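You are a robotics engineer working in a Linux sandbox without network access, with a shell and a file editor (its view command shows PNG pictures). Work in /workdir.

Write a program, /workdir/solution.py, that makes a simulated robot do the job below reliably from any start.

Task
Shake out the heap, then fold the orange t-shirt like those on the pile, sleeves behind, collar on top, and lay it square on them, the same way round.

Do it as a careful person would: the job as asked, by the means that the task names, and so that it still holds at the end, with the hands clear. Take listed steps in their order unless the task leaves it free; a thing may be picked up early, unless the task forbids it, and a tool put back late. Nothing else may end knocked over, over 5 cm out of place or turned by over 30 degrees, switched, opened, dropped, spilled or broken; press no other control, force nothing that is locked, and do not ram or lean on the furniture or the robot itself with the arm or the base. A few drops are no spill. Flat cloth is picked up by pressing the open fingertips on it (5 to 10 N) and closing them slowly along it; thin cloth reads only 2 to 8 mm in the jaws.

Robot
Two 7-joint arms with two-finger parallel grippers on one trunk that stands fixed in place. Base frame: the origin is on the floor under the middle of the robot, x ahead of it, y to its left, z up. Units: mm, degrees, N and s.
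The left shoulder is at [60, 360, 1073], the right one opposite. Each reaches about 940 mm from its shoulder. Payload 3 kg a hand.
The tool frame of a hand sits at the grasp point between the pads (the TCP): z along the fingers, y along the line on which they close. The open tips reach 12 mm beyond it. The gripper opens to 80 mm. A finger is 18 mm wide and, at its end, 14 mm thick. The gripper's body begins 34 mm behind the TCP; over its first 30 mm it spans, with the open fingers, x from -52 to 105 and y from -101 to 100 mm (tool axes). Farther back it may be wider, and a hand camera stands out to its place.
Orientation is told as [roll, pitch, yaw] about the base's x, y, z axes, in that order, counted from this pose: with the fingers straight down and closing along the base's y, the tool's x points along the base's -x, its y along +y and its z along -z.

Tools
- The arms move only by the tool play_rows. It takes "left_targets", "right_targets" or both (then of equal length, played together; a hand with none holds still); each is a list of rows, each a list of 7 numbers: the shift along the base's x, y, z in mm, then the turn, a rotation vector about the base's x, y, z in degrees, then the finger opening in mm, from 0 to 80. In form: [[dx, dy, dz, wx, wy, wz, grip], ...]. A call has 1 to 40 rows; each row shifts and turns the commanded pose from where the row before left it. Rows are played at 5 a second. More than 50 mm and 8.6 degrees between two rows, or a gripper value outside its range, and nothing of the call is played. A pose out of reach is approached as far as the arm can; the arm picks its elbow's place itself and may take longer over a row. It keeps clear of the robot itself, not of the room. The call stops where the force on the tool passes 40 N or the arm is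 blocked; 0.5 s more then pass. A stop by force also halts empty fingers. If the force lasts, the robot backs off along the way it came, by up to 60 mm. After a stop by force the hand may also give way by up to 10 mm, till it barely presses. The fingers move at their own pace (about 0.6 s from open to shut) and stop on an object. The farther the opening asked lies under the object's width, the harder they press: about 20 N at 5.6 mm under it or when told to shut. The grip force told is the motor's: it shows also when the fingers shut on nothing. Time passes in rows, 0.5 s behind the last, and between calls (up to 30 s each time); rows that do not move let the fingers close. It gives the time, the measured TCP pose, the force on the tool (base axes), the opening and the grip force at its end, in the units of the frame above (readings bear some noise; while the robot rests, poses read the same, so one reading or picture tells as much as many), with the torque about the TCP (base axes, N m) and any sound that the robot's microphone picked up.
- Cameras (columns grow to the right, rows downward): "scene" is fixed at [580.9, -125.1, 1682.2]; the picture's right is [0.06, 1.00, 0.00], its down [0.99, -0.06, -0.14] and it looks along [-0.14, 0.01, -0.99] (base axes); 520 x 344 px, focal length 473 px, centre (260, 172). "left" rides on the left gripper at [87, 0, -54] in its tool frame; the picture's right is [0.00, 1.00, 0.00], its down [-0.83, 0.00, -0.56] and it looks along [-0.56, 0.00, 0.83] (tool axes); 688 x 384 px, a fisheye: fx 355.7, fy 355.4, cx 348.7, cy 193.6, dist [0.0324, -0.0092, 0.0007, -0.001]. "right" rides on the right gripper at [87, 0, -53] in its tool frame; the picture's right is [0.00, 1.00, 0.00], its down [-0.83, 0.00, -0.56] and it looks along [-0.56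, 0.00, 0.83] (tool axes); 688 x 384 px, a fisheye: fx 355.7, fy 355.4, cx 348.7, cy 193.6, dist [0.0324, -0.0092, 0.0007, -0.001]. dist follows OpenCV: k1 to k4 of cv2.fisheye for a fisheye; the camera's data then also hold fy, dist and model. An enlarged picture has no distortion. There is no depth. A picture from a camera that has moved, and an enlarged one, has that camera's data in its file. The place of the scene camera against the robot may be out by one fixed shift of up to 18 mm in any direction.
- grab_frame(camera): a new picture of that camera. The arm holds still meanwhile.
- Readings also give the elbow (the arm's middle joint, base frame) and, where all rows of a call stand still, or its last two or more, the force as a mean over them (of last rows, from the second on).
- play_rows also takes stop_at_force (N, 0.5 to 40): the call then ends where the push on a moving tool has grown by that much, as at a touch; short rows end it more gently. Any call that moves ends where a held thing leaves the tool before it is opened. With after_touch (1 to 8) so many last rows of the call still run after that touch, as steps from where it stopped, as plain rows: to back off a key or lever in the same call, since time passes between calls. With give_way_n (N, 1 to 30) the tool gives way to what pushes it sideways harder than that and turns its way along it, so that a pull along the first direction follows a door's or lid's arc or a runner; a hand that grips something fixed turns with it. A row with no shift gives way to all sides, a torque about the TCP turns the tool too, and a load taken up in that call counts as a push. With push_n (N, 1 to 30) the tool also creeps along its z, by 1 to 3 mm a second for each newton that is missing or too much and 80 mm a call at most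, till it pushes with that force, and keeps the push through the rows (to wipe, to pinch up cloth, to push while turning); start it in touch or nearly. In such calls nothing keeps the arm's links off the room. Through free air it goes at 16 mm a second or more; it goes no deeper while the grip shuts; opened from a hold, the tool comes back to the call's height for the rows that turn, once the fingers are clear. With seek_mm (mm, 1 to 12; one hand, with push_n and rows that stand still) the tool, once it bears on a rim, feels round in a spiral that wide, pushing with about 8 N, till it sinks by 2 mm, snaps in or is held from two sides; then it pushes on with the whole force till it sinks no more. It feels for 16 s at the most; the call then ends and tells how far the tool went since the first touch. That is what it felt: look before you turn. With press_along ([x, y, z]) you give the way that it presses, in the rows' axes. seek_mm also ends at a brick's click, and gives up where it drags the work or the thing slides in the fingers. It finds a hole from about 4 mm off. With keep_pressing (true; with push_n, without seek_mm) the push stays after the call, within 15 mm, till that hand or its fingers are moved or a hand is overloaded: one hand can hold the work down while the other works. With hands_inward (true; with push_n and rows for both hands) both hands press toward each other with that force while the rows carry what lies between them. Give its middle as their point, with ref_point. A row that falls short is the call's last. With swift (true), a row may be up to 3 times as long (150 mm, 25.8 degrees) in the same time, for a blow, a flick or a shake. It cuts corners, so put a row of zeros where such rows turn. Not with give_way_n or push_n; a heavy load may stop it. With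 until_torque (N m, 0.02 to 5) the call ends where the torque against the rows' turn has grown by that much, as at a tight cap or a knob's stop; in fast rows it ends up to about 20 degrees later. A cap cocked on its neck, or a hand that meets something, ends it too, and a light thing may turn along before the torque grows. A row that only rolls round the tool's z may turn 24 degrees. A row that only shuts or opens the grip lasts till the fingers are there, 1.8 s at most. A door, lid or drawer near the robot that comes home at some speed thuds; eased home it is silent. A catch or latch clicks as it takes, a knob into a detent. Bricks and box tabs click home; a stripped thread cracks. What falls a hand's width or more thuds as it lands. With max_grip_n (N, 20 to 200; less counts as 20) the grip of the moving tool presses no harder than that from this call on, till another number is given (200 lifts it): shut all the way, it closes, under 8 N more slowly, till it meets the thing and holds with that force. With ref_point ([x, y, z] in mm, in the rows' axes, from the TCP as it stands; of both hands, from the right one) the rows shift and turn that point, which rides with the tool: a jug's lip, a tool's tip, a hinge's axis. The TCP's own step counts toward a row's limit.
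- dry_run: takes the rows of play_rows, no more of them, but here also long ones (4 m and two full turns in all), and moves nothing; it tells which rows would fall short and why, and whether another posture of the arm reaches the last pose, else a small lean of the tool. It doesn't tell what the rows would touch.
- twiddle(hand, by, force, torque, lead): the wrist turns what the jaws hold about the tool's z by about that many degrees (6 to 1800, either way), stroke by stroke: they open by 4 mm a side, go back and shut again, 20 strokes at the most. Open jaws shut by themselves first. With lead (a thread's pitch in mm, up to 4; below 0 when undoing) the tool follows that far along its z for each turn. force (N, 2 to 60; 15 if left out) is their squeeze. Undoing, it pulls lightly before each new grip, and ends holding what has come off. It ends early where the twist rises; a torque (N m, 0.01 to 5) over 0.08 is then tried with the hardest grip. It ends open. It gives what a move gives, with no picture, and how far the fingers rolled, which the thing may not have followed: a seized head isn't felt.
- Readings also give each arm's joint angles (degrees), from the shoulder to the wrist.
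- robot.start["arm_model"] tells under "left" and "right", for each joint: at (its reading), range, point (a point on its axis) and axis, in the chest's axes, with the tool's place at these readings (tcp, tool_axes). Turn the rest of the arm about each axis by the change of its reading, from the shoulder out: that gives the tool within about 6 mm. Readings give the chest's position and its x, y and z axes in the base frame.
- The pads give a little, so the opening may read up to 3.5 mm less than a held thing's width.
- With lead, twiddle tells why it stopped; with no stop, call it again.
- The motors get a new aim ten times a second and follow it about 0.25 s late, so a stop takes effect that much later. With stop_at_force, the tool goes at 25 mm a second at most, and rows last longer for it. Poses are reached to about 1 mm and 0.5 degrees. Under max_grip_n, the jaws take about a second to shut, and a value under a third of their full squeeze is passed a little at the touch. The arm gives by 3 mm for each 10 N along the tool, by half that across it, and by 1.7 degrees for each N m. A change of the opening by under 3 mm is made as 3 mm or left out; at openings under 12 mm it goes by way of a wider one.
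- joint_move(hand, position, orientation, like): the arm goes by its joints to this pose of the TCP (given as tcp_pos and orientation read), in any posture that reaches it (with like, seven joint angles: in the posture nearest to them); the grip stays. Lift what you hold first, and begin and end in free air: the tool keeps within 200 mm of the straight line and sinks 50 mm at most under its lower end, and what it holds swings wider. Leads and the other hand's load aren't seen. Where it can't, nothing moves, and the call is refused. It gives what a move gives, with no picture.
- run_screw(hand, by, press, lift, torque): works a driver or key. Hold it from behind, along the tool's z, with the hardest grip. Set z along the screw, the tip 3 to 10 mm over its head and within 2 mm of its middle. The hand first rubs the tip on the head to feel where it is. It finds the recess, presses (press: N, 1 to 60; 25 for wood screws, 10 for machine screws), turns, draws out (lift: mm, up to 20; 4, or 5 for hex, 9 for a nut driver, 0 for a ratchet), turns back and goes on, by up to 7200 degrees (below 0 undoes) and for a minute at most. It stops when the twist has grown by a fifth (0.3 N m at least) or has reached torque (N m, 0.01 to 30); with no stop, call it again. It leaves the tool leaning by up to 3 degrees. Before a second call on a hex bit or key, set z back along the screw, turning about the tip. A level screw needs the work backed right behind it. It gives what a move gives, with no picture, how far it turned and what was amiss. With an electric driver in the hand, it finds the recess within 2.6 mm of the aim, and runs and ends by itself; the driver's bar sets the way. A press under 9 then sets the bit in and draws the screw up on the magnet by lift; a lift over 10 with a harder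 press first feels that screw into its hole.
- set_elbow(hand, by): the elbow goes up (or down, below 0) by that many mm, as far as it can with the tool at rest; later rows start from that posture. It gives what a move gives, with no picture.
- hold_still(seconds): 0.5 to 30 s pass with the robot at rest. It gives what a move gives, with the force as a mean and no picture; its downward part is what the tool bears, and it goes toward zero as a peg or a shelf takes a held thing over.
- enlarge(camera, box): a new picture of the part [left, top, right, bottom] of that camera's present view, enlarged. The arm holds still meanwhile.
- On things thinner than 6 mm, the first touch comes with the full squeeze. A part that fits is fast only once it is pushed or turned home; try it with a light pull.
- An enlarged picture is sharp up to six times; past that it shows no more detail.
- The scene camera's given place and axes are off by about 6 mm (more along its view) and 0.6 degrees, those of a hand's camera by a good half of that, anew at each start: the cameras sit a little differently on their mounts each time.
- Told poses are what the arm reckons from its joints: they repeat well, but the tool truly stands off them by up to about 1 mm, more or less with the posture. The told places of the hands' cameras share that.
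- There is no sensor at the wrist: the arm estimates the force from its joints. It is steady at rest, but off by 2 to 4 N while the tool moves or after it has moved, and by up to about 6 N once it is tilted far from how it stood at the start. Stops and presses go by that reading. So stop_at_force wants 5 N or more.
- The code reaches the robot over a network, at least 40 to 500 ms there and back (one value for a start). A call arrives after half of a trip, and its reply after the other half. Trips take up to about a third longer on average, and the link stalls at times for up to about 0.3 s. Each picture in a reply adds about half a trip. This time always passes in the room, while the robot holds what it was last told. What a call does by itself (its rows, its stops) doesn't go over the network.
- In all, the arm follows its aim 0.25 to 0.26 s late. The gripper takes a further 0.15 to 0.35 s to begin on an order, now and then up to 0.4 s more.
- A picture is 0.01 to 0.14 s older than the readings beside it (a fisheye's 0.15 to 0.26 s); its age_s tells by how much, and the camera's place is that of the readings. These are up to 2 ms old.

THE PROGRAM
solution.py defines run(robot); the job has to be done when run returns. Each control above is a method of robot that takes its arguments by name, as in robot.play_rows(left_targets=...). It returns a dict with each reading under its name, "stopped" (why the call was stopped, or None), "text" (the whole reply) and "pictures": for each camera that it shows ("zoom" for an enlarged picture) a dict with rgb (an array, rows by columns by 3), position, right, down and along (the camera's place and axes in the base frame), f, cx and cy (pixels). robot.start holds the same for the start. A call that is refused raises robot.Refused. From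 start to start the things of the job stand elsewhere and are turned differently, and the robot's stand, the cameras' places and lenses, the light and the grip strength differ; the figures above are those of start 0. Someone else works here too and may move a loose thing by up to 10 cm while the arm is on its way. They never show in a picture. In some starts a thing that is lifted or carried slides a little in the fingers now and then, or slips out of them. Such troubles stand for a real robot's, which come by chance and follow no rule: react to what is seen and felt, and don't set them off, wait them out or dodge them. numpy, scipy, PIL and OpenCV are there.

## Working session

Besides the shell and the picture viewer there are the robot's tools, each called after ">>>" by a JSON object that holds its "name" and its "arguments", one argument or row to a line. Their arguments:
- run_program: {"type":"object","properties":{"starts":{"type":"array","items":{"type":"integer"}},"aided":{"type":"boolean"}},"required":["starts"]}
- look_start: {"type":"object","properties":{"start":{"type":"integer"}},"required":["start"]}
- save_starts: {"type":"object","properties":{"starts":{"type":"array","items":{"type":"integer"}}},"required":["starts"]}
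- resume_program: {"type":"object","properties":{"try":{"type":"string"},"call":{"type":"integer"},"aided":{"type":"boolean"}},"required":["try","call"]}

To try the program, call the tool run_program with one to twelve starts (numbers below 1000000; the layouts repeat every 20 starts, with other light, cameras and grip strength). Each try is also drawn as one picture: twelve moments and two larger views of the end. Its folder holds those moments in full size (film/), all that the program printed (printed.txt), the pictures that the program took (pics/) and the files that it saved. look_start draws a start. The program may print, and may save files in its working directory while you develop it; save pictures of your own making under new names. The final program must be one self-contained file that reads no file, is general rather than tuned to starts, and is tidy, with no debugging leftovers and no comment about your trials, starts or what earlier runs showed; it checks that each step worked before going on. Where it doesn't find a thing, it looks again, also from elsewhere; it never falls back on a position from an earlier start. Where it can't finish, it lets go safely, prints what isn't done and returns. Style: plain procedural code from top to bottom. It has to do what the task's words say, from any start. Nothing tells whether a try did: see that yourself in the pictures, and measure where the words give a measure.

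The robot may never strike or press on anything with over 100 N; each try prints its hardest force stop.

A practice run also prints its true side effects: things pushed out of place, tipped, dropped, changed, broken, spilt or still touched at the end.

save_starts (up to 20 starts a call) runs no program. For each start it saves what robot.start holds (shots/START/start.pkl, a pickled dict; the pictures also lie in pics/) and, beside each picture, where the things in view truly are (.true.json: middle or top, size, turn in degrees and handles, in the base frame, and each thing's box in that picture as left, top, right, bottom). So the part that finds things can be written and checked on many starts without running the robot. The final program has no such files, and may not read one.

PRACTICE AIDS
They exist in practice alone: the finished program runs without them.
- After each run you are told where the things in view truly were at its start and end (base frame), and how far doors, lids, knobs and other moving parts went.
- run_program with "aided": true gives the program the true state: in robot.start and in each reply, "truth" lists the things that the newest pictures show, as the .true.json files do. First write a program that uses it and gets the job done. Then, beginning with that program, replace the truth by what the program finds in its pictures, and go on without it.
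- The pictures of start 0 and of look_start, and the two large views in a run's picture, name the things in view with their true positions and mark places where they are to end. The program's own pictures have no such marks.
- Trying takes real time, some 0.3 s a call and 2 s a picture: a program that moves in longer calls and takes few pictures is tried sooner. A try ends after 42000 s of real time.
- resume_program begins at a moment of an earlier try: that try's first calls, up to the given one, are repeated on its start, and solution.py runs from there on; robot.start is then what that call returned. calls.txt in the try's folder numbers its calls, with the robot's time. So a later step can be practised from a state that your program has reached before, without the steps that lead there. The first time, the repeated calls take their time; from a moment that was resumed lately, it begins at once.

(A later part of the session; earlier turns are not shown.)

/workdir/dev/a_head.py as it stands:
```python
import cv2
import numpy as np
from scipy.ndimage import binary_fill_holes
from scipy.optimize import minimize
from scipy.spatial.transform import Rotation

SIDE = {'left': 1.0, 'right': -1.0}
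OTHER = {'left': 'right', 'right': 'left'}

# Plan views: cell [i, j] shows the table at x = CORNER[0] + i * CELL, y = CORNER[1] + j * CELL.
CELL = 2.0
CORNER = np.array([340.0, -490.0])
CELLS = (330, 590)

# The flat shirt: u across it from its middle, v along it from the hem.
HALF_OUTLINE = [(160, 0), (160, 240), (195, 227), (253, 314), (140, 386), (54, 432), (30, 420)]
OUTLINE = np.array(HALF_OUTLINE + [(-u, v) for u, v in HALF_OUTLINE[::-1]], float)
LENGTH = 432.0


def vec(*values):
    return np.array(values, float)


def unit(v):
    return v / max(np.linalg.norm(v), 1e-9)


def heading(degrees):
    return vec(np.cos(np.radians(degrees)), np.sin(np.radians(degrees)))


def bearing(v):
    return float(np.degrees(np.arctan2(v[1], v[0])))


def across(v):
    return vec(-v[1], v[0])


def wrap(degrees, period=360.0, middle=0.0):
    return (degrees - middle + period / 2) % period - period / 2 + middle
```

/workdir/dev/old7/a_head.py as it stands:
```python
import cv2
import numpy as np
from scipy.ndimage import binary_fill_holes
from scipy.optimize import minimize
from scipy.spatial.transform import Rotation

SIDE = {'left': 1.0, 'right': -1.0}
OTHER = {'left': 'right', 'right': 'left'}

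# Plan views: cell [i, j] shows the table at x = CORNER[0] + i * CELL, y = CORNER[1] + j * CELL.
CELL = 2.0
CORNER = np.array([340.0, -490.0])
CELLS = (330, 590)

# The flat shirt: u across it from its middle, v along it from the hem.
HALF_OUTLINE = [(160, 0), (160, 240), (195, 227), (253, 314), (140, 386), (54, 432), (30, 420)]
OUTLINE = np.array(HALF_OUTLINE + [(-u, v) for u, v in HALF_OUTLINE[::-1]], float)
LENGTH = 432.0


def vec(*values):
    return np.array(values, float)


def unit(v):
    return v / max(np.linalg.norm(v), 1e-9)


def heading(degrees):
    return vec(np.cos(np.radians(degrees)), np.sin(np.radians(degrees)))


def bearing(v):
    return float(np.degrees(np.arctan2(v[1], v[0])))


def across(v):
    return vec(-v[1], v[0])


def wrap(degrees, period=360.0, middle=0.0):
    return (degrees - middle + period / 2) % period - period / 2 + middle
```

```bash
cd /workdir; sed -n 103,120p runs/013_start2/log.txt | cut -c1-300; BOX=40,230,330,560 python3 dev/vw.py 3 520 '013_start2/14_pile' '013_start2/17' '013_start2/18' '013_start2/19' '013_start2/20' '013_start0/18' '013_start0/15' '013_start0/17' '013_start0/19'
```

```text
3626 178.8    STOP glide<push_pile a move was stopped: stopped in row 7 (left hand): the force on the tool passed its limit at 40 N (the readings are from after the stop); the commanded pose is now the measured one [l,[601,294,762]]
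3626 178.8 END p(1, 0, 10), step=22)
    ~~~~~^^^^^^^^^^^^^^^^^^^^^^^^^
  File "solution.py", line 288, in glide
    play(rows, **options, **({'swift': True} if swift else {}))
    ~~~~^^^^^^^^^^^^^^^^^^^^^^^^^^^^^^^^^^^^^^^^^^^^^^^^^^^^^^^
  File "solution.py", line 665, in play
    r = _play(rows, **options)
  File "solution.py", line 267, in play
    raise Setback('a move was stopped: %s' % reply['stopped'])
<run_path>.Setback: a move was stopped: stopped in row 7 (left hand): the force on the tool passed its limit at 40 N (the readings are from after the stop); the commanded pose is now the measured one

3659 181.1     glide<let_go L [601,293,886] miss 1 gap 39.9 F [-1,1,-1] J [-26,35,50,116,-69,82,-32] R [430,-500,1205] miss 0 gap 39.7 F [0,0,0] J [1,-31,-17,128,-9,83,-13]
3659 181.1 STAGE end
3672 183.8     glide<look L [430,500,1081] miss 1 gap 80.0 F [0,1,2] J [-51,-31,28,144,16,64,-34] R [524,-70.7,1298] miss 1 gap 79.8 F [1,1,0] J [19,10,12,70,5,111,33]
3677 183.8 pic 21 end [[718,438,783],[673,336,783],[691,378,794],[680,343,797]] [727,426,790] 0.300 820
```

View /tmp/m.png

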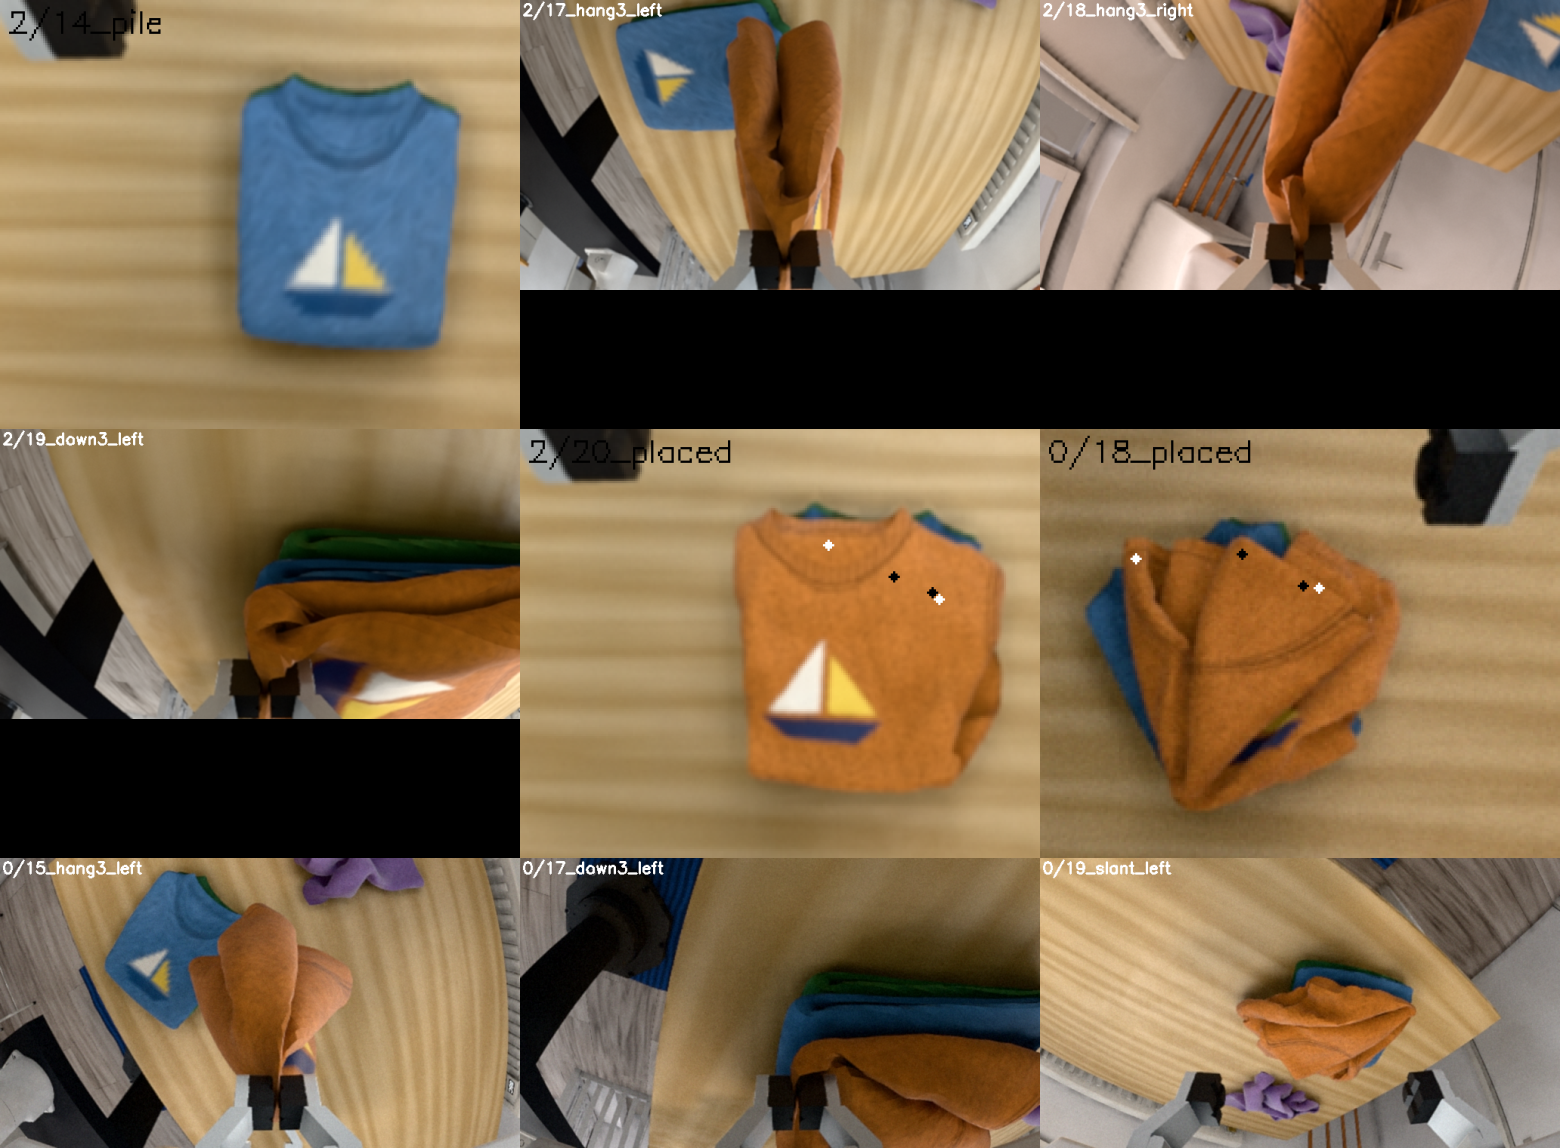

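```bash
cd /workdir; ls runs/013_start2; tail -12 runs/013_start2/calls.txt | cut -c1-400; for k in 17 1 4 13; do echo == $k; grep -n "TEXT\|fold_in_half" runs/013_start$k/log.txt | cut -c1-520; done
```

```text
01_heap.pkl
02_pinch_right.pkl
03_heap.pkl
04_pinch_left.pkl
05_spread.pkl
06_pinch_left.pkl
07_pinch_right.pkl
08_spread.pkl
09_pinch_right.pkl
10_pinch_left.pkl
11_strip.pkl
12_pile.pkl
13_push_left.pkl
14_pile.pkl
15_pinch_left.pkl
16_pinch_right.pkl
17_hang3_left.pkl
18_hang3_right.pkl
19_down3_left.pkl
20_placed.pkl
21_end.pkl
calls.txt
film
film.png
log.txt
pics
printed.txt
solution.py
73 165.3 s play_rows
74 166.8 s play_rows
75 169.5 s play_rows
76 170.7 s hold_still
77 171.0 s grab_frame
78 175.1 s play_rows
79 176.8 s play_rows
80 178.8 s play_rows
81 181.1 s play_rows
82 183.8 s play_rows
83 185.1 s hold_still
84 185.4 s grab_frame
== 17
125:3188 183.9     glide<fold_in_half L [453,-17.8,950] miss 1 gap 44.0 F [3,2,0] J [-5,10,49,131,-15,36,26] R [746,-181,951] miss 1 gap 44.0 F [0,0,0] J [22,39,-12,79,13,68,-144]
126:3195 187.0 TEXT clock: 187.0 | left hand out of reach, approached as far as the arm can: row 3 (row 3: the arm would meet the other arm; short by 46.0 mm and 0.0 degrees) | left joints allow a turn about the tool's z of: [70.0, -140.0] | right joints allow a turn about the tool's z of: [20.0, -110.0]
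128:3195 187.0 END "solution.py", line 565, in fold_in_half
141:3199 189.3 TEXT clock: 189.3 | left hand out of reach, approached as far as the arm can: row 5 (row 5: the arm would meet the other arm; short by 39.0 mm and 0.0 degrees) | left joints allow a turn about the tool's z of: [260.0, -90.0] | right joints allow a turn about the tool's z of: [40.0, -110.0]
== 1
92:3181 162.9     glide<fold_in_half L [512,-27.8,950] miss 0 gap 43.9 F [0,0,2] J [19,15,22,122,-11,38,17] R [790,-198,949] miss 1 gap 43.7 F [1,0,-1] J [3,49,15,62,-6,75,-134]
93:3187 165.3 TEXT clock: 165.3 | left hand out of reach, approached as far as the arm can: row 3 (row 3: the arm would meet the other arm; short by 36.0 mm and 0.0 degrees) | left joints allow a turn about the tool's z of: [250.0, -140.0] | right joints allow a turn about the tool's z of: [30.0, -110.0] | stops so far: 1, the hardest at 40 N
95:3187 165.3 END "solution.py", line 565, in fold_in_half
== 4
137:4384 237.9     glide<fold_in_half L [735,-16.7,952] miss 2 gap 44.0 F [0,-1,1] J [29,53,-2,55,7,75,-126] R [444,-172,950] miss 1 gap 44.0 F [0,-1,-1] J [-41,-30,71,151,45,42,-34]
139:4393 243.0 TEXT clock: 243.0 | left hand out of reach, approached as far as the arm can: row 1 (row 1: the arm would meet the other arm; short by 23.0 mm and 0.0 degrees) | left joints allow a turn about the tool's z of: [120.0, -210.0] | right joints allow a turn about the tool's z of: [80.0, -190.0]
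143:  File "solution.py", line 565, in fold_in_half
== 13
119:3592 201.8     glide<fold_in_half L [456,-11.5,950] miss 2 gap 43.6 F [2,-1,0] J [-8,10,51,132,-16,36,26] R [766,-188,949] miss 1 gap 43.4 F [0,-1,-2] J [155,-64,-113,69,-51,84,-116]
122:3663 207.5     pinch_once<pinch<fold_in_half L [556,-69.5,757] miss 9 gap 2.2 F [1,1,8] J [14,49,27,103,-42,30,39] R [668,-132,757] miss 8 gap 7.6 F [0,-1,6] J [152,-71,-121,94,-62,60,-100]
123:3685 208.7     pinch_once<pinch<fold_in_half L [554,-68.8,771] miss 5 gap 2.2 F [2,-1,-1] J [13,48,28,104,-42,31,38] R [667,-132,770] miss 5 gap 7.1 F [0,1,-3] J [151,-70,-120,94,-62,61,-100]
127:3764 212.9     glide<fold_in_half L [602,-34.4,1060] miss 0 gap 2.2 F [0,1,-1] J [-11,30,55,95,-22,63,-34] R [620,-166,1060] miss 1 gap 4.6 F [0,0,-2] J [125,-39,-94,110,-35,68,-55]
128:3810 215.5 TEXT clock: 215.5 | right hand out of reach, approached as far as the arm can: row 8 (row 8: joint 1 at its end (1 is at the shoulder); short by 6.0 mm and 1.0 degrees) | left joints allow a turn about the tool's z of: [150.0, -200.0] | right joints allow a turn about the tool's z of: [140.0, -190.0] | stops so far: 1, the hardest at 40 N
129:3810 215.5     glide<fold_in_half L [732,229,1080] miss 110 gap 2.2 F [2,-1,-2] J [-27,33,51,84,-27,75,-72] R [713,100,1049] miss 114 gap 4.4 F [1,0,-2] J [164,-74,-94,79,-75,57,-20]
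132:    fold_in_half(mask, collar, pile, way, tilt)
134:  File "solution.py", line 584, in fold_in_half
141:3836 217.4 TEXT clock: 217.4 | right hand out of reach, approached as far as the arm can: row 3 (row 3: joint 1 at its end (1 is at the shoulder); short by 23.0 mm and 0.0 degrees) | left joints allow a turn about the tool's z of: [150.0, -200.0] | right joints allow a turn about the tool's z of: [140.0, -180.0] | stops so far: 1, the hardest at 40 N
```

```bash
cd /workdir; python3 dev/vw.py 6 300 '013_start6/*spread' '013_start18/*spread' '013_start8/*spread' '013_start9/*spread' '013_start10/*spread' '013_start13/*spread' '013_start17/*spread' '013_start3/*spread' '013_start1/*spread' 
```

```text
(no output)
```

View /tmp/m.png

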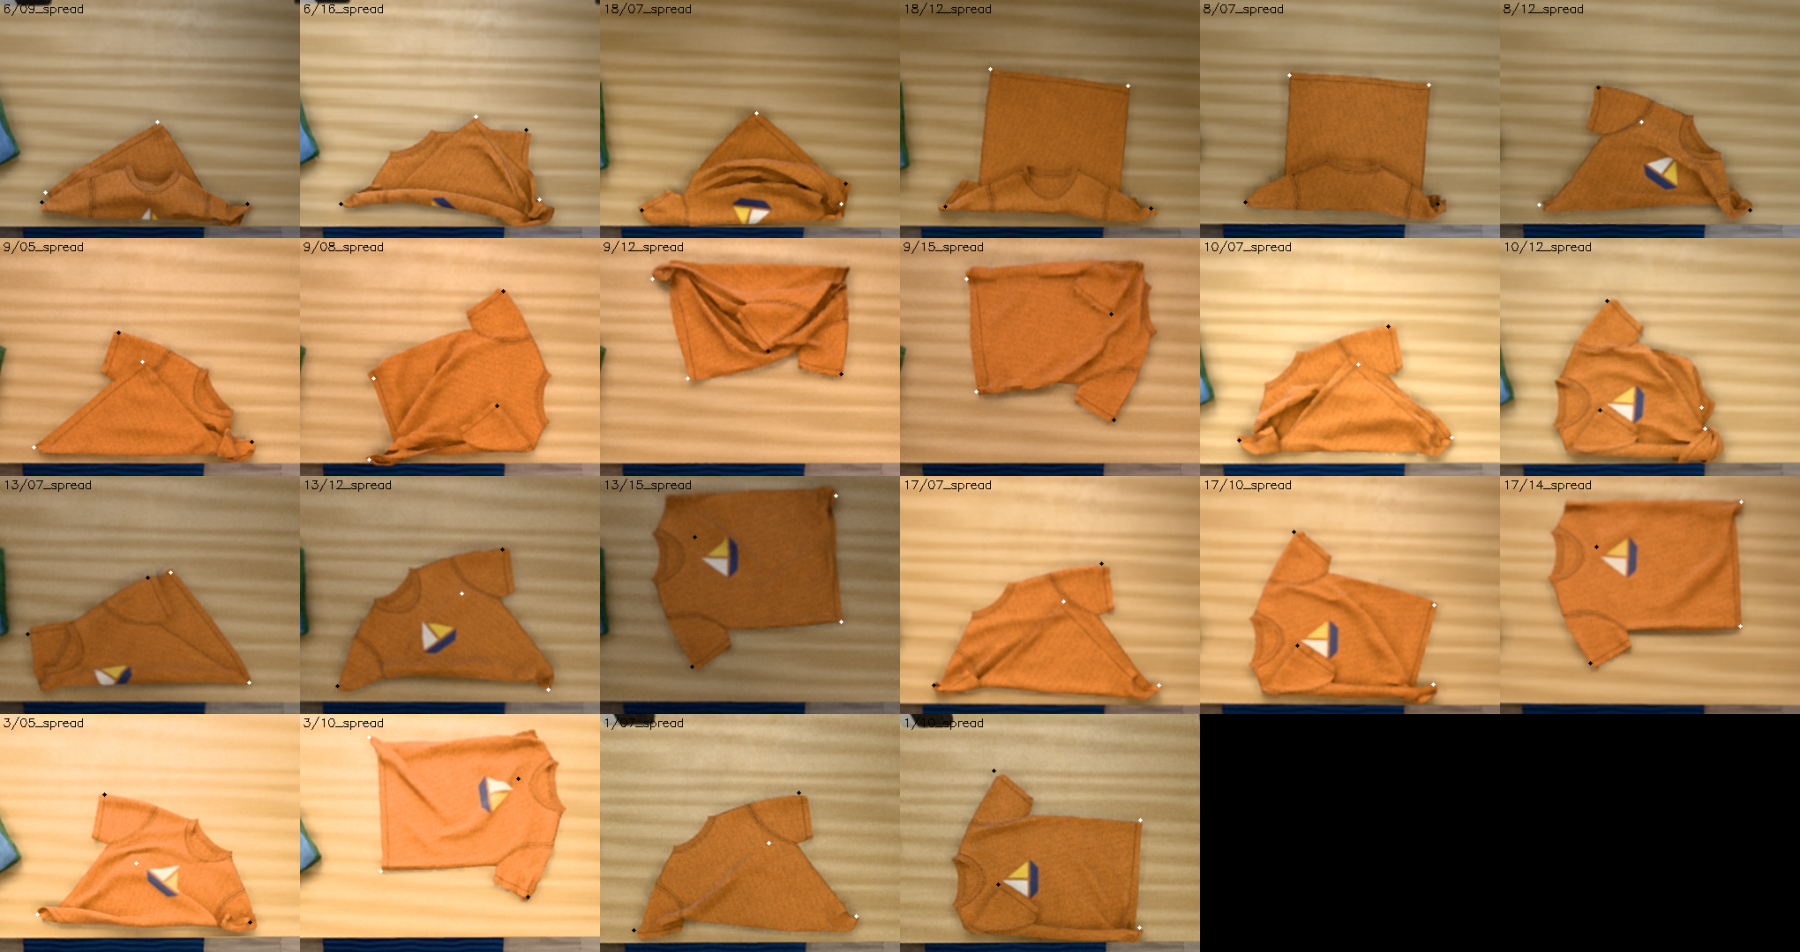

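```bash
cd /workdir; ls runs/013_start9/*.pkl runs/012_start9/*.pkl runs/011_start9/*.pkl 2>/dev/null | sed 's/runs.//' | tr '\n' ' '; grep "pic .*spread\|pic .*end" runs/013_start9/log.txt | cut -c1-200; python3 dev/vw.py 4 450 '013_start9/*spread' '013_start9/*end' '012_start9/*spread' '011_start9/*spread'
```

```text
011_start9/01_pile.pkl 011_start9/02_heap.pkl 011_start9/03_pinch_right.pkl 011_start9/04_hang1_scene.pkl 011_start9/05_heap.pkl 011_start9/06_pinch_right.pkl 011_start9/07_hang1_scene.pkl 011_start9/08_heap.pkl 011_start9/09_pinch_left.pkl 011_start9/10_spread.pkl 011_start9/11_pinch_right.pkl 011_start9/12_pinch_left.pkl 011_start9/13_pinch_right.pkl 011_start9/14_pinch_left.pkl 011_start9/15_spread.pkl 011_start9/16_pinch_right.pkl 011_start9/17_pinch_left.pkl 011_start9/18_spread.pkl 011_start9/19_pinch_right.pkl 011_start9/20_pinch_left.pkl 011_start9/21_spread.pkl 011_start9/22_pinch_right.pkl 011_start9/23_pinch_left.pkl 011_start9/24_spread.pkl 011_start9/25_pinch_right.pkl 011_start9/26_pinch_left.pkl 011_start9/27_end.pkl 012_start9/01_pile.pkl 012_start9/02_heap.pkl 012_start9/03_pinch_right.pkl 012_start9/04_heap.pkl 012_start9/05_pinch_right.pkl 012_start9/06_heap.pkl 012_start9/07_pinch_right.pkl 012_start9/08_heap.pkl 012_start9/09_pinch_right.pkl 012_start9/10_heap.pkl 012_start9/11_pinch_left.pkl 012_start9/12_spread.pkl 012_start9/13_heap.pkl 012_start9/14_pinch_right.pkl 012_start9/15_heap.pkl 012_start9/16_pinch_right.pkl 012_start9/17_heap.pkl 012_start9/18_pinch_right.pkl 012_start9/19_heap.pkl 012_start9/20_pinch_left.pkl 012_start9/21_spread.pkl 012_start9/22_pinch_right.pkl 012_start9/23_pinch_left.pkl 012_start9/24_end.pkl 013_start9/01_heap.pkl 013_start9/02_pinch_right.pkl 013_start9/03_heap.pkl 013_start9/04_pinch_left.pkl 013_start9/05_spread.pkl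 013_start9/06_pinch_left.pkl 013_start9/07_pinch_right.pkl 013_start9/08_spread.pkl 013_start9/09_pinch_left.pkl 013_start9/10_pinch_right.pkl 013_start9/11_pinch_right.pkl 013_start9/12_spread.pkl 013_start9/13_pinch_left.pkl 013_start9/14_pinch_right.pkl 013_start9/15_spread.pkl 013_start9/16_pinch_left.pkl 013_start9/17_pinch_right.pkl 013_start9/18_end.pkl 1087  42.3 pic 5 spread [[445,233,748],[638,-14.0,761],[456,-261,750],[705,41.0,748]] [568,-181,742] 0.550 781
1682  74.0 pic 8 spread [[417,153,777],[601,143,742],[798,-152,750],[538,-137,751]] [555,-243,742] 0.730 778
2651 115.6 pic 12 spread [[827,190,746],[600,111,742],[611,-238,747],[662,-71.0,759]] [839,-241,762] 0.650 776
3244 151.4 pic 15 spread [[571,137,742],[826,159,749],[747,-169,749],[507,-176,746]] [754,-255,742] 0.810 764
3614 184.3 pic 18 end [[850,161,747],[630,155,742],[519,-168,745],[737,-161,751]] [761,-262,742] 0.780 767
```

View /tmp/m.png

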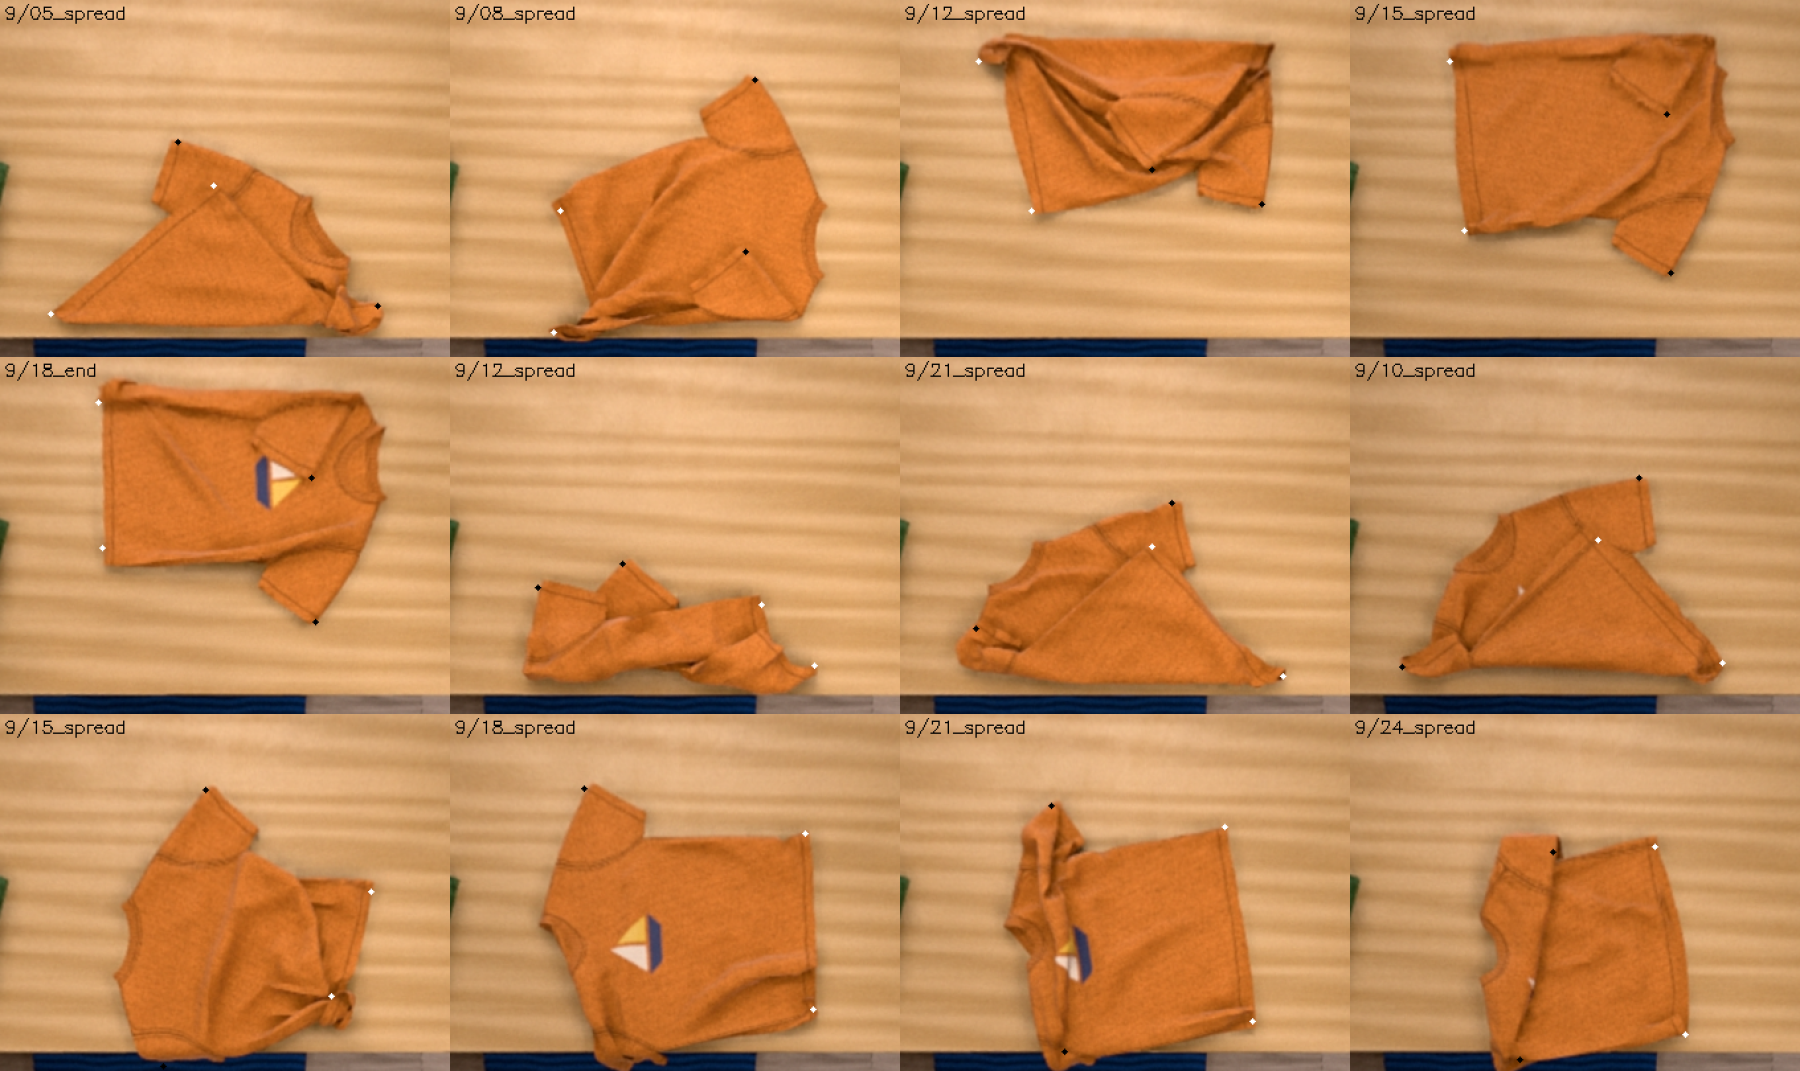

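```bash
cd /workdir; ls runs/012_start*/*{strip,packet,placed,half}*.pkl 2>/dev/null | sed 's/runs.//' | tr '\n' ' '; BOX=20,260,70,330 python3 dev/vw.py 4 450 '013_start*/*strip' '012_start*/*strip' '012_start*/*packet'
```

```text
012_start0/18_strip.pkl 012_start0/26_placed.pkl 012_start0/27_placed.pkl 012_start10/21_strip.pkl 012_start10/29_placed.pkl 012_start10/30_placed.pkl 012_start6/23_strip.pkl 012_start6/31_placed.pkl 012_start6/32_placed.pkl 012_start8/15_strip.pkl 
```

View /tmp/m.png

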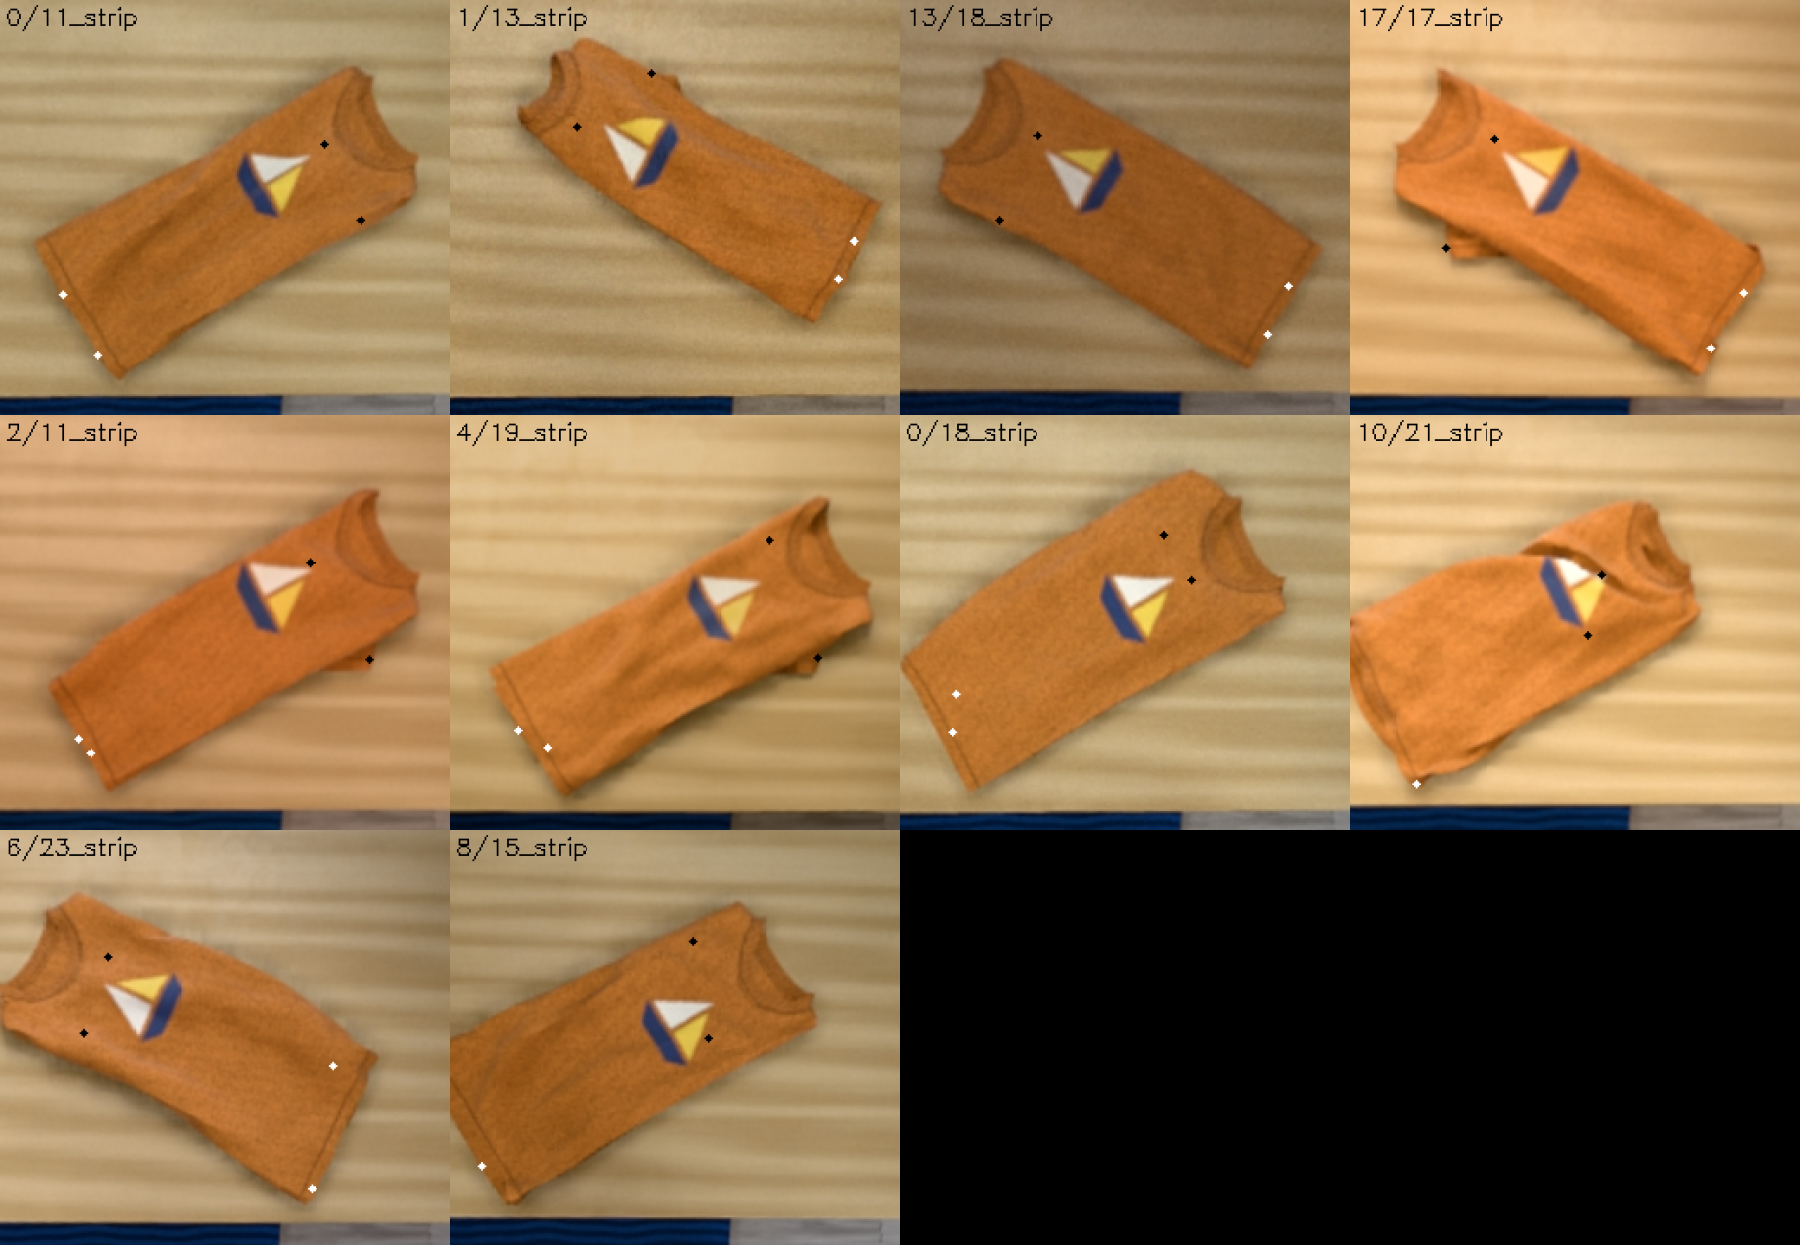

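```bash
cd /workdir; ls runs/012_start0/*.pkl runs/012_start6/*.pkl | xargs -n1 basename | tr '\n' ' '; grep "packet\|result\|strip" runs/012_start{0,6,10}/log.txt | cut -c1-220; BOX=20,300,150,560 python3 dev/vw.py 4 450 '012_start0/2[1-7]' '012_start6/2[6-9]' '012_start6/3[0-2]'
```

```text
01_pile.pkl 02_heap.pkl 03_pinch_right.pkl 04_heap.pkl 05_pinch_right.pkl 06_heap.pkl 07_pinch_left.pkl 08_spread.pkl 09_pinch_left.pkl 10_pinch_right.pkl 11_spread.pkl 12_pinch_right.pkl 13_pinch_left.pkl 14_pinch_right.pkl 15_pinch_left.pkl 16_pinch_right.pkl 17_turn2_scene.pkl 18_strip.pkl 19_pinch_left.pkl 20_pinch_right.pkl 21_hang3_left.pkl 22_tow.pkl 23_tow.pkl 24_tow.pkl 25_tow.pkl 26_placed.pkl 27_placed.pkl 01_pile.pkl 02_heap.pkl 03_pinch_right.pkl 04_heap.pkl 05_pinch_right.pkl 06_heap.pkl 07_pinch_left.pkl 08_spread.pkl 09_pinch_right.pkl 10_pinch_left.pkl 11_spread.pkl 12_pinch_right.pkl 13_pinch_left.pkl 14_pinch_left.pkl 15_spread.pkl 16_pinch_right.pkl 17_pinch_left.pkl 18_pinch_right.pkl 19_spread.pkl 20_pinch_left.pkl 21_pinch_right.pkl 22_turn2_scene.pkl 23_strip.pkl 24_pinch_left.pkl 25_pinch_right.pkl 26_hang3_left.pkl 27_tow.pkl 28_tow.pkl 29_tow.pkl 30_tow.pkl 31_placed.pkl 32_placed.pkl runs/012_start0/log.txt:3129 171.0 STAGE strip
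runs/012_start0/log.txt:3139 174.2 pic 18 strip [[537,105,742],[493,109,742],[721,-136,747],[668,-168,741]] [714,-239,742] 0.570 770
runs/012_start0/log.txt:3139 174.2 strip [616,-49.3] -60.4 428 204 fill 0.948
runs/012_start0/log.txt:4080 236.0 result centre=[596,511,786] corners=[[746,510,800],[519,634,742],[453,494,788],[613,369,795]] top_z=815
runs/012_start6/log.txt:3542 210.4 STAGE strip
runs/012_start6/log.txt:3551 213.6 pic 23 strip [[445,-191,742],[586,-216,752],[624,73.0,741],[713,44.0,745]] [719,141,742] 0.550 771
runs/012_start6/log.txt:3551 213.6 strip [620,-52.8] 59.7 422 206 fill 0.905
runs/012_start6/log.txt:4197 262.7 result centre=[625,461,782] corners=[[747,500,744],[568,550,746],[497,412,804],[700,358,785]] top_z=817
runs/012_start10/log.txt:3816 226.4 STAGE strip
runs/012_start10/log.txt:3826 229.8 pic 21 strip [[583,188,748],[433,93.0,742],[674,-122,745],[604,-106,741]] [725,-187,752] 0.520 779
runs/012_start10/log.txt:3826 229.8 strip [606,-28.2] -62.7 402 212 fill 0.891
runs/012_start10/log.txt:4482 286.6 result centre=[653,448,781] corners=[[744,530,762],[566,558,742],[505,417,791],[786,378,770]] top_z=820
```

View /tmp/m.png

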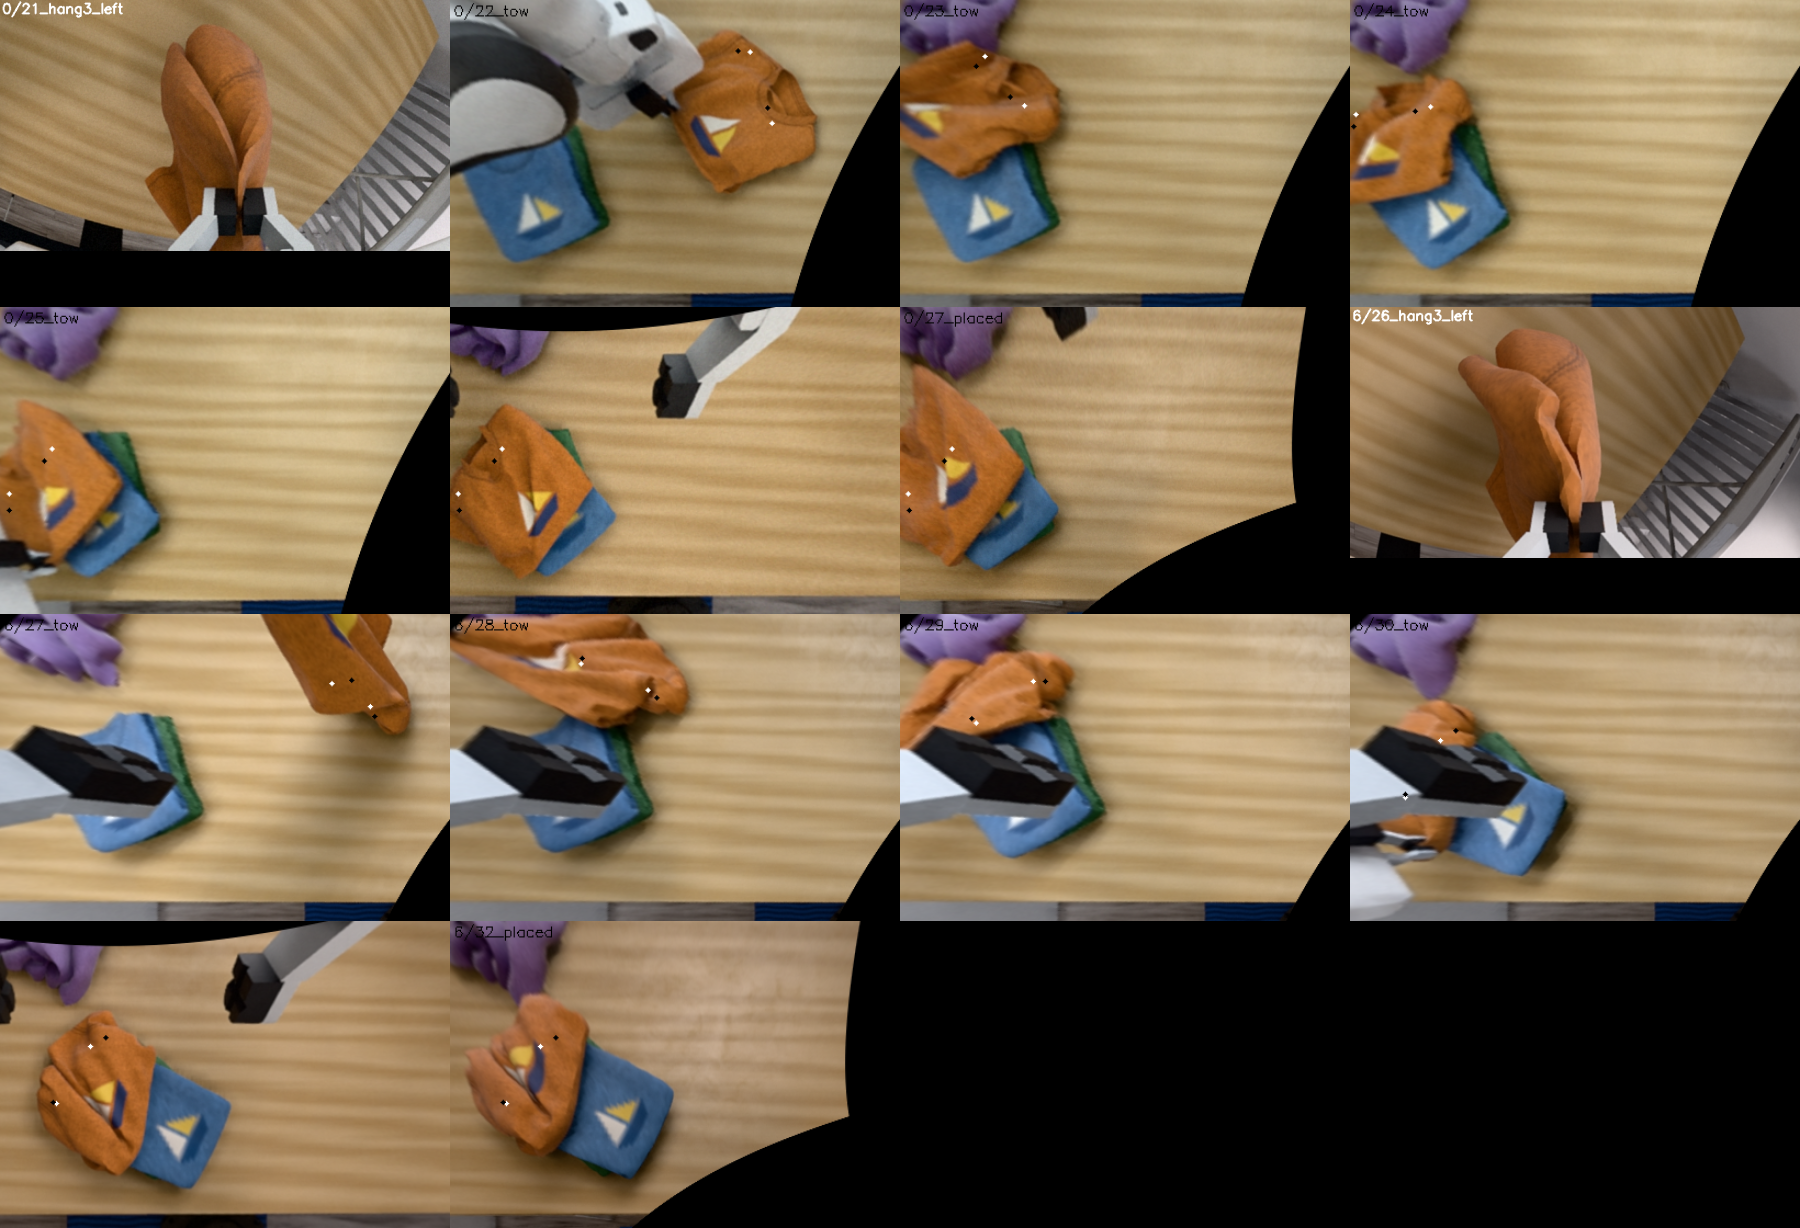

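```bash
cd /workdir; grep -h "PINCH half" runs/012_start*/log.txt runs/013_start*/log.txt | cut -c1-100; grep -l "PINCH half" runs/012_start*/log.txt runs/013_start*/log.txt; ls runs/013_start13/*.pkl | tail -5; python3 dev/vw.py 3 600 '013_start0/1[3-6]' '013_start2/1[5-8]' '012_start0/2[01]' '013_start13/2[23]'
```

```text
3408 195.1 PINCH half 20.0 44.0 7 [l,5.4] [r,3.2]
4019 250.1 PINCH half 20.0 44.0 7 [l,3.2] [r,2.3]
3773 231.5 PINCH half 20.0 44.0 7 [l,4.9] [r,3.6]
2641 152.2 PINCH half 20.0 44.0 7 [l,2.2] [r,3.4]
2634 124.3 PINCH half 20.0 44.0 7 [l,2.7] [r,7.0] 4.8s
3685 208.7 PINCH half 20.0 44.0 7 [l,2.2] [r,7.1] 4.2s
3108 147.4 PINCH half 20.0 44.0 7 [l,4.2] [r,3.4] 4.6s
runs/012_start0/log.txt
runs/012_start10/log.txt
runs/012_start6/log.txt
runs/012_start8/log.txt
runs/013_start0/log.txt
runs/013_start13/log.txt
runs/013_start2/log.txt
runs/013_start13/19_pile.pkl
runs/013_start13/20_push_left.pkl
runs/013_start13/21_pile.pkl
runs/013_start13/22_pinch_left.pkl
runs/013_start13/23_pinch_right.pkl
```

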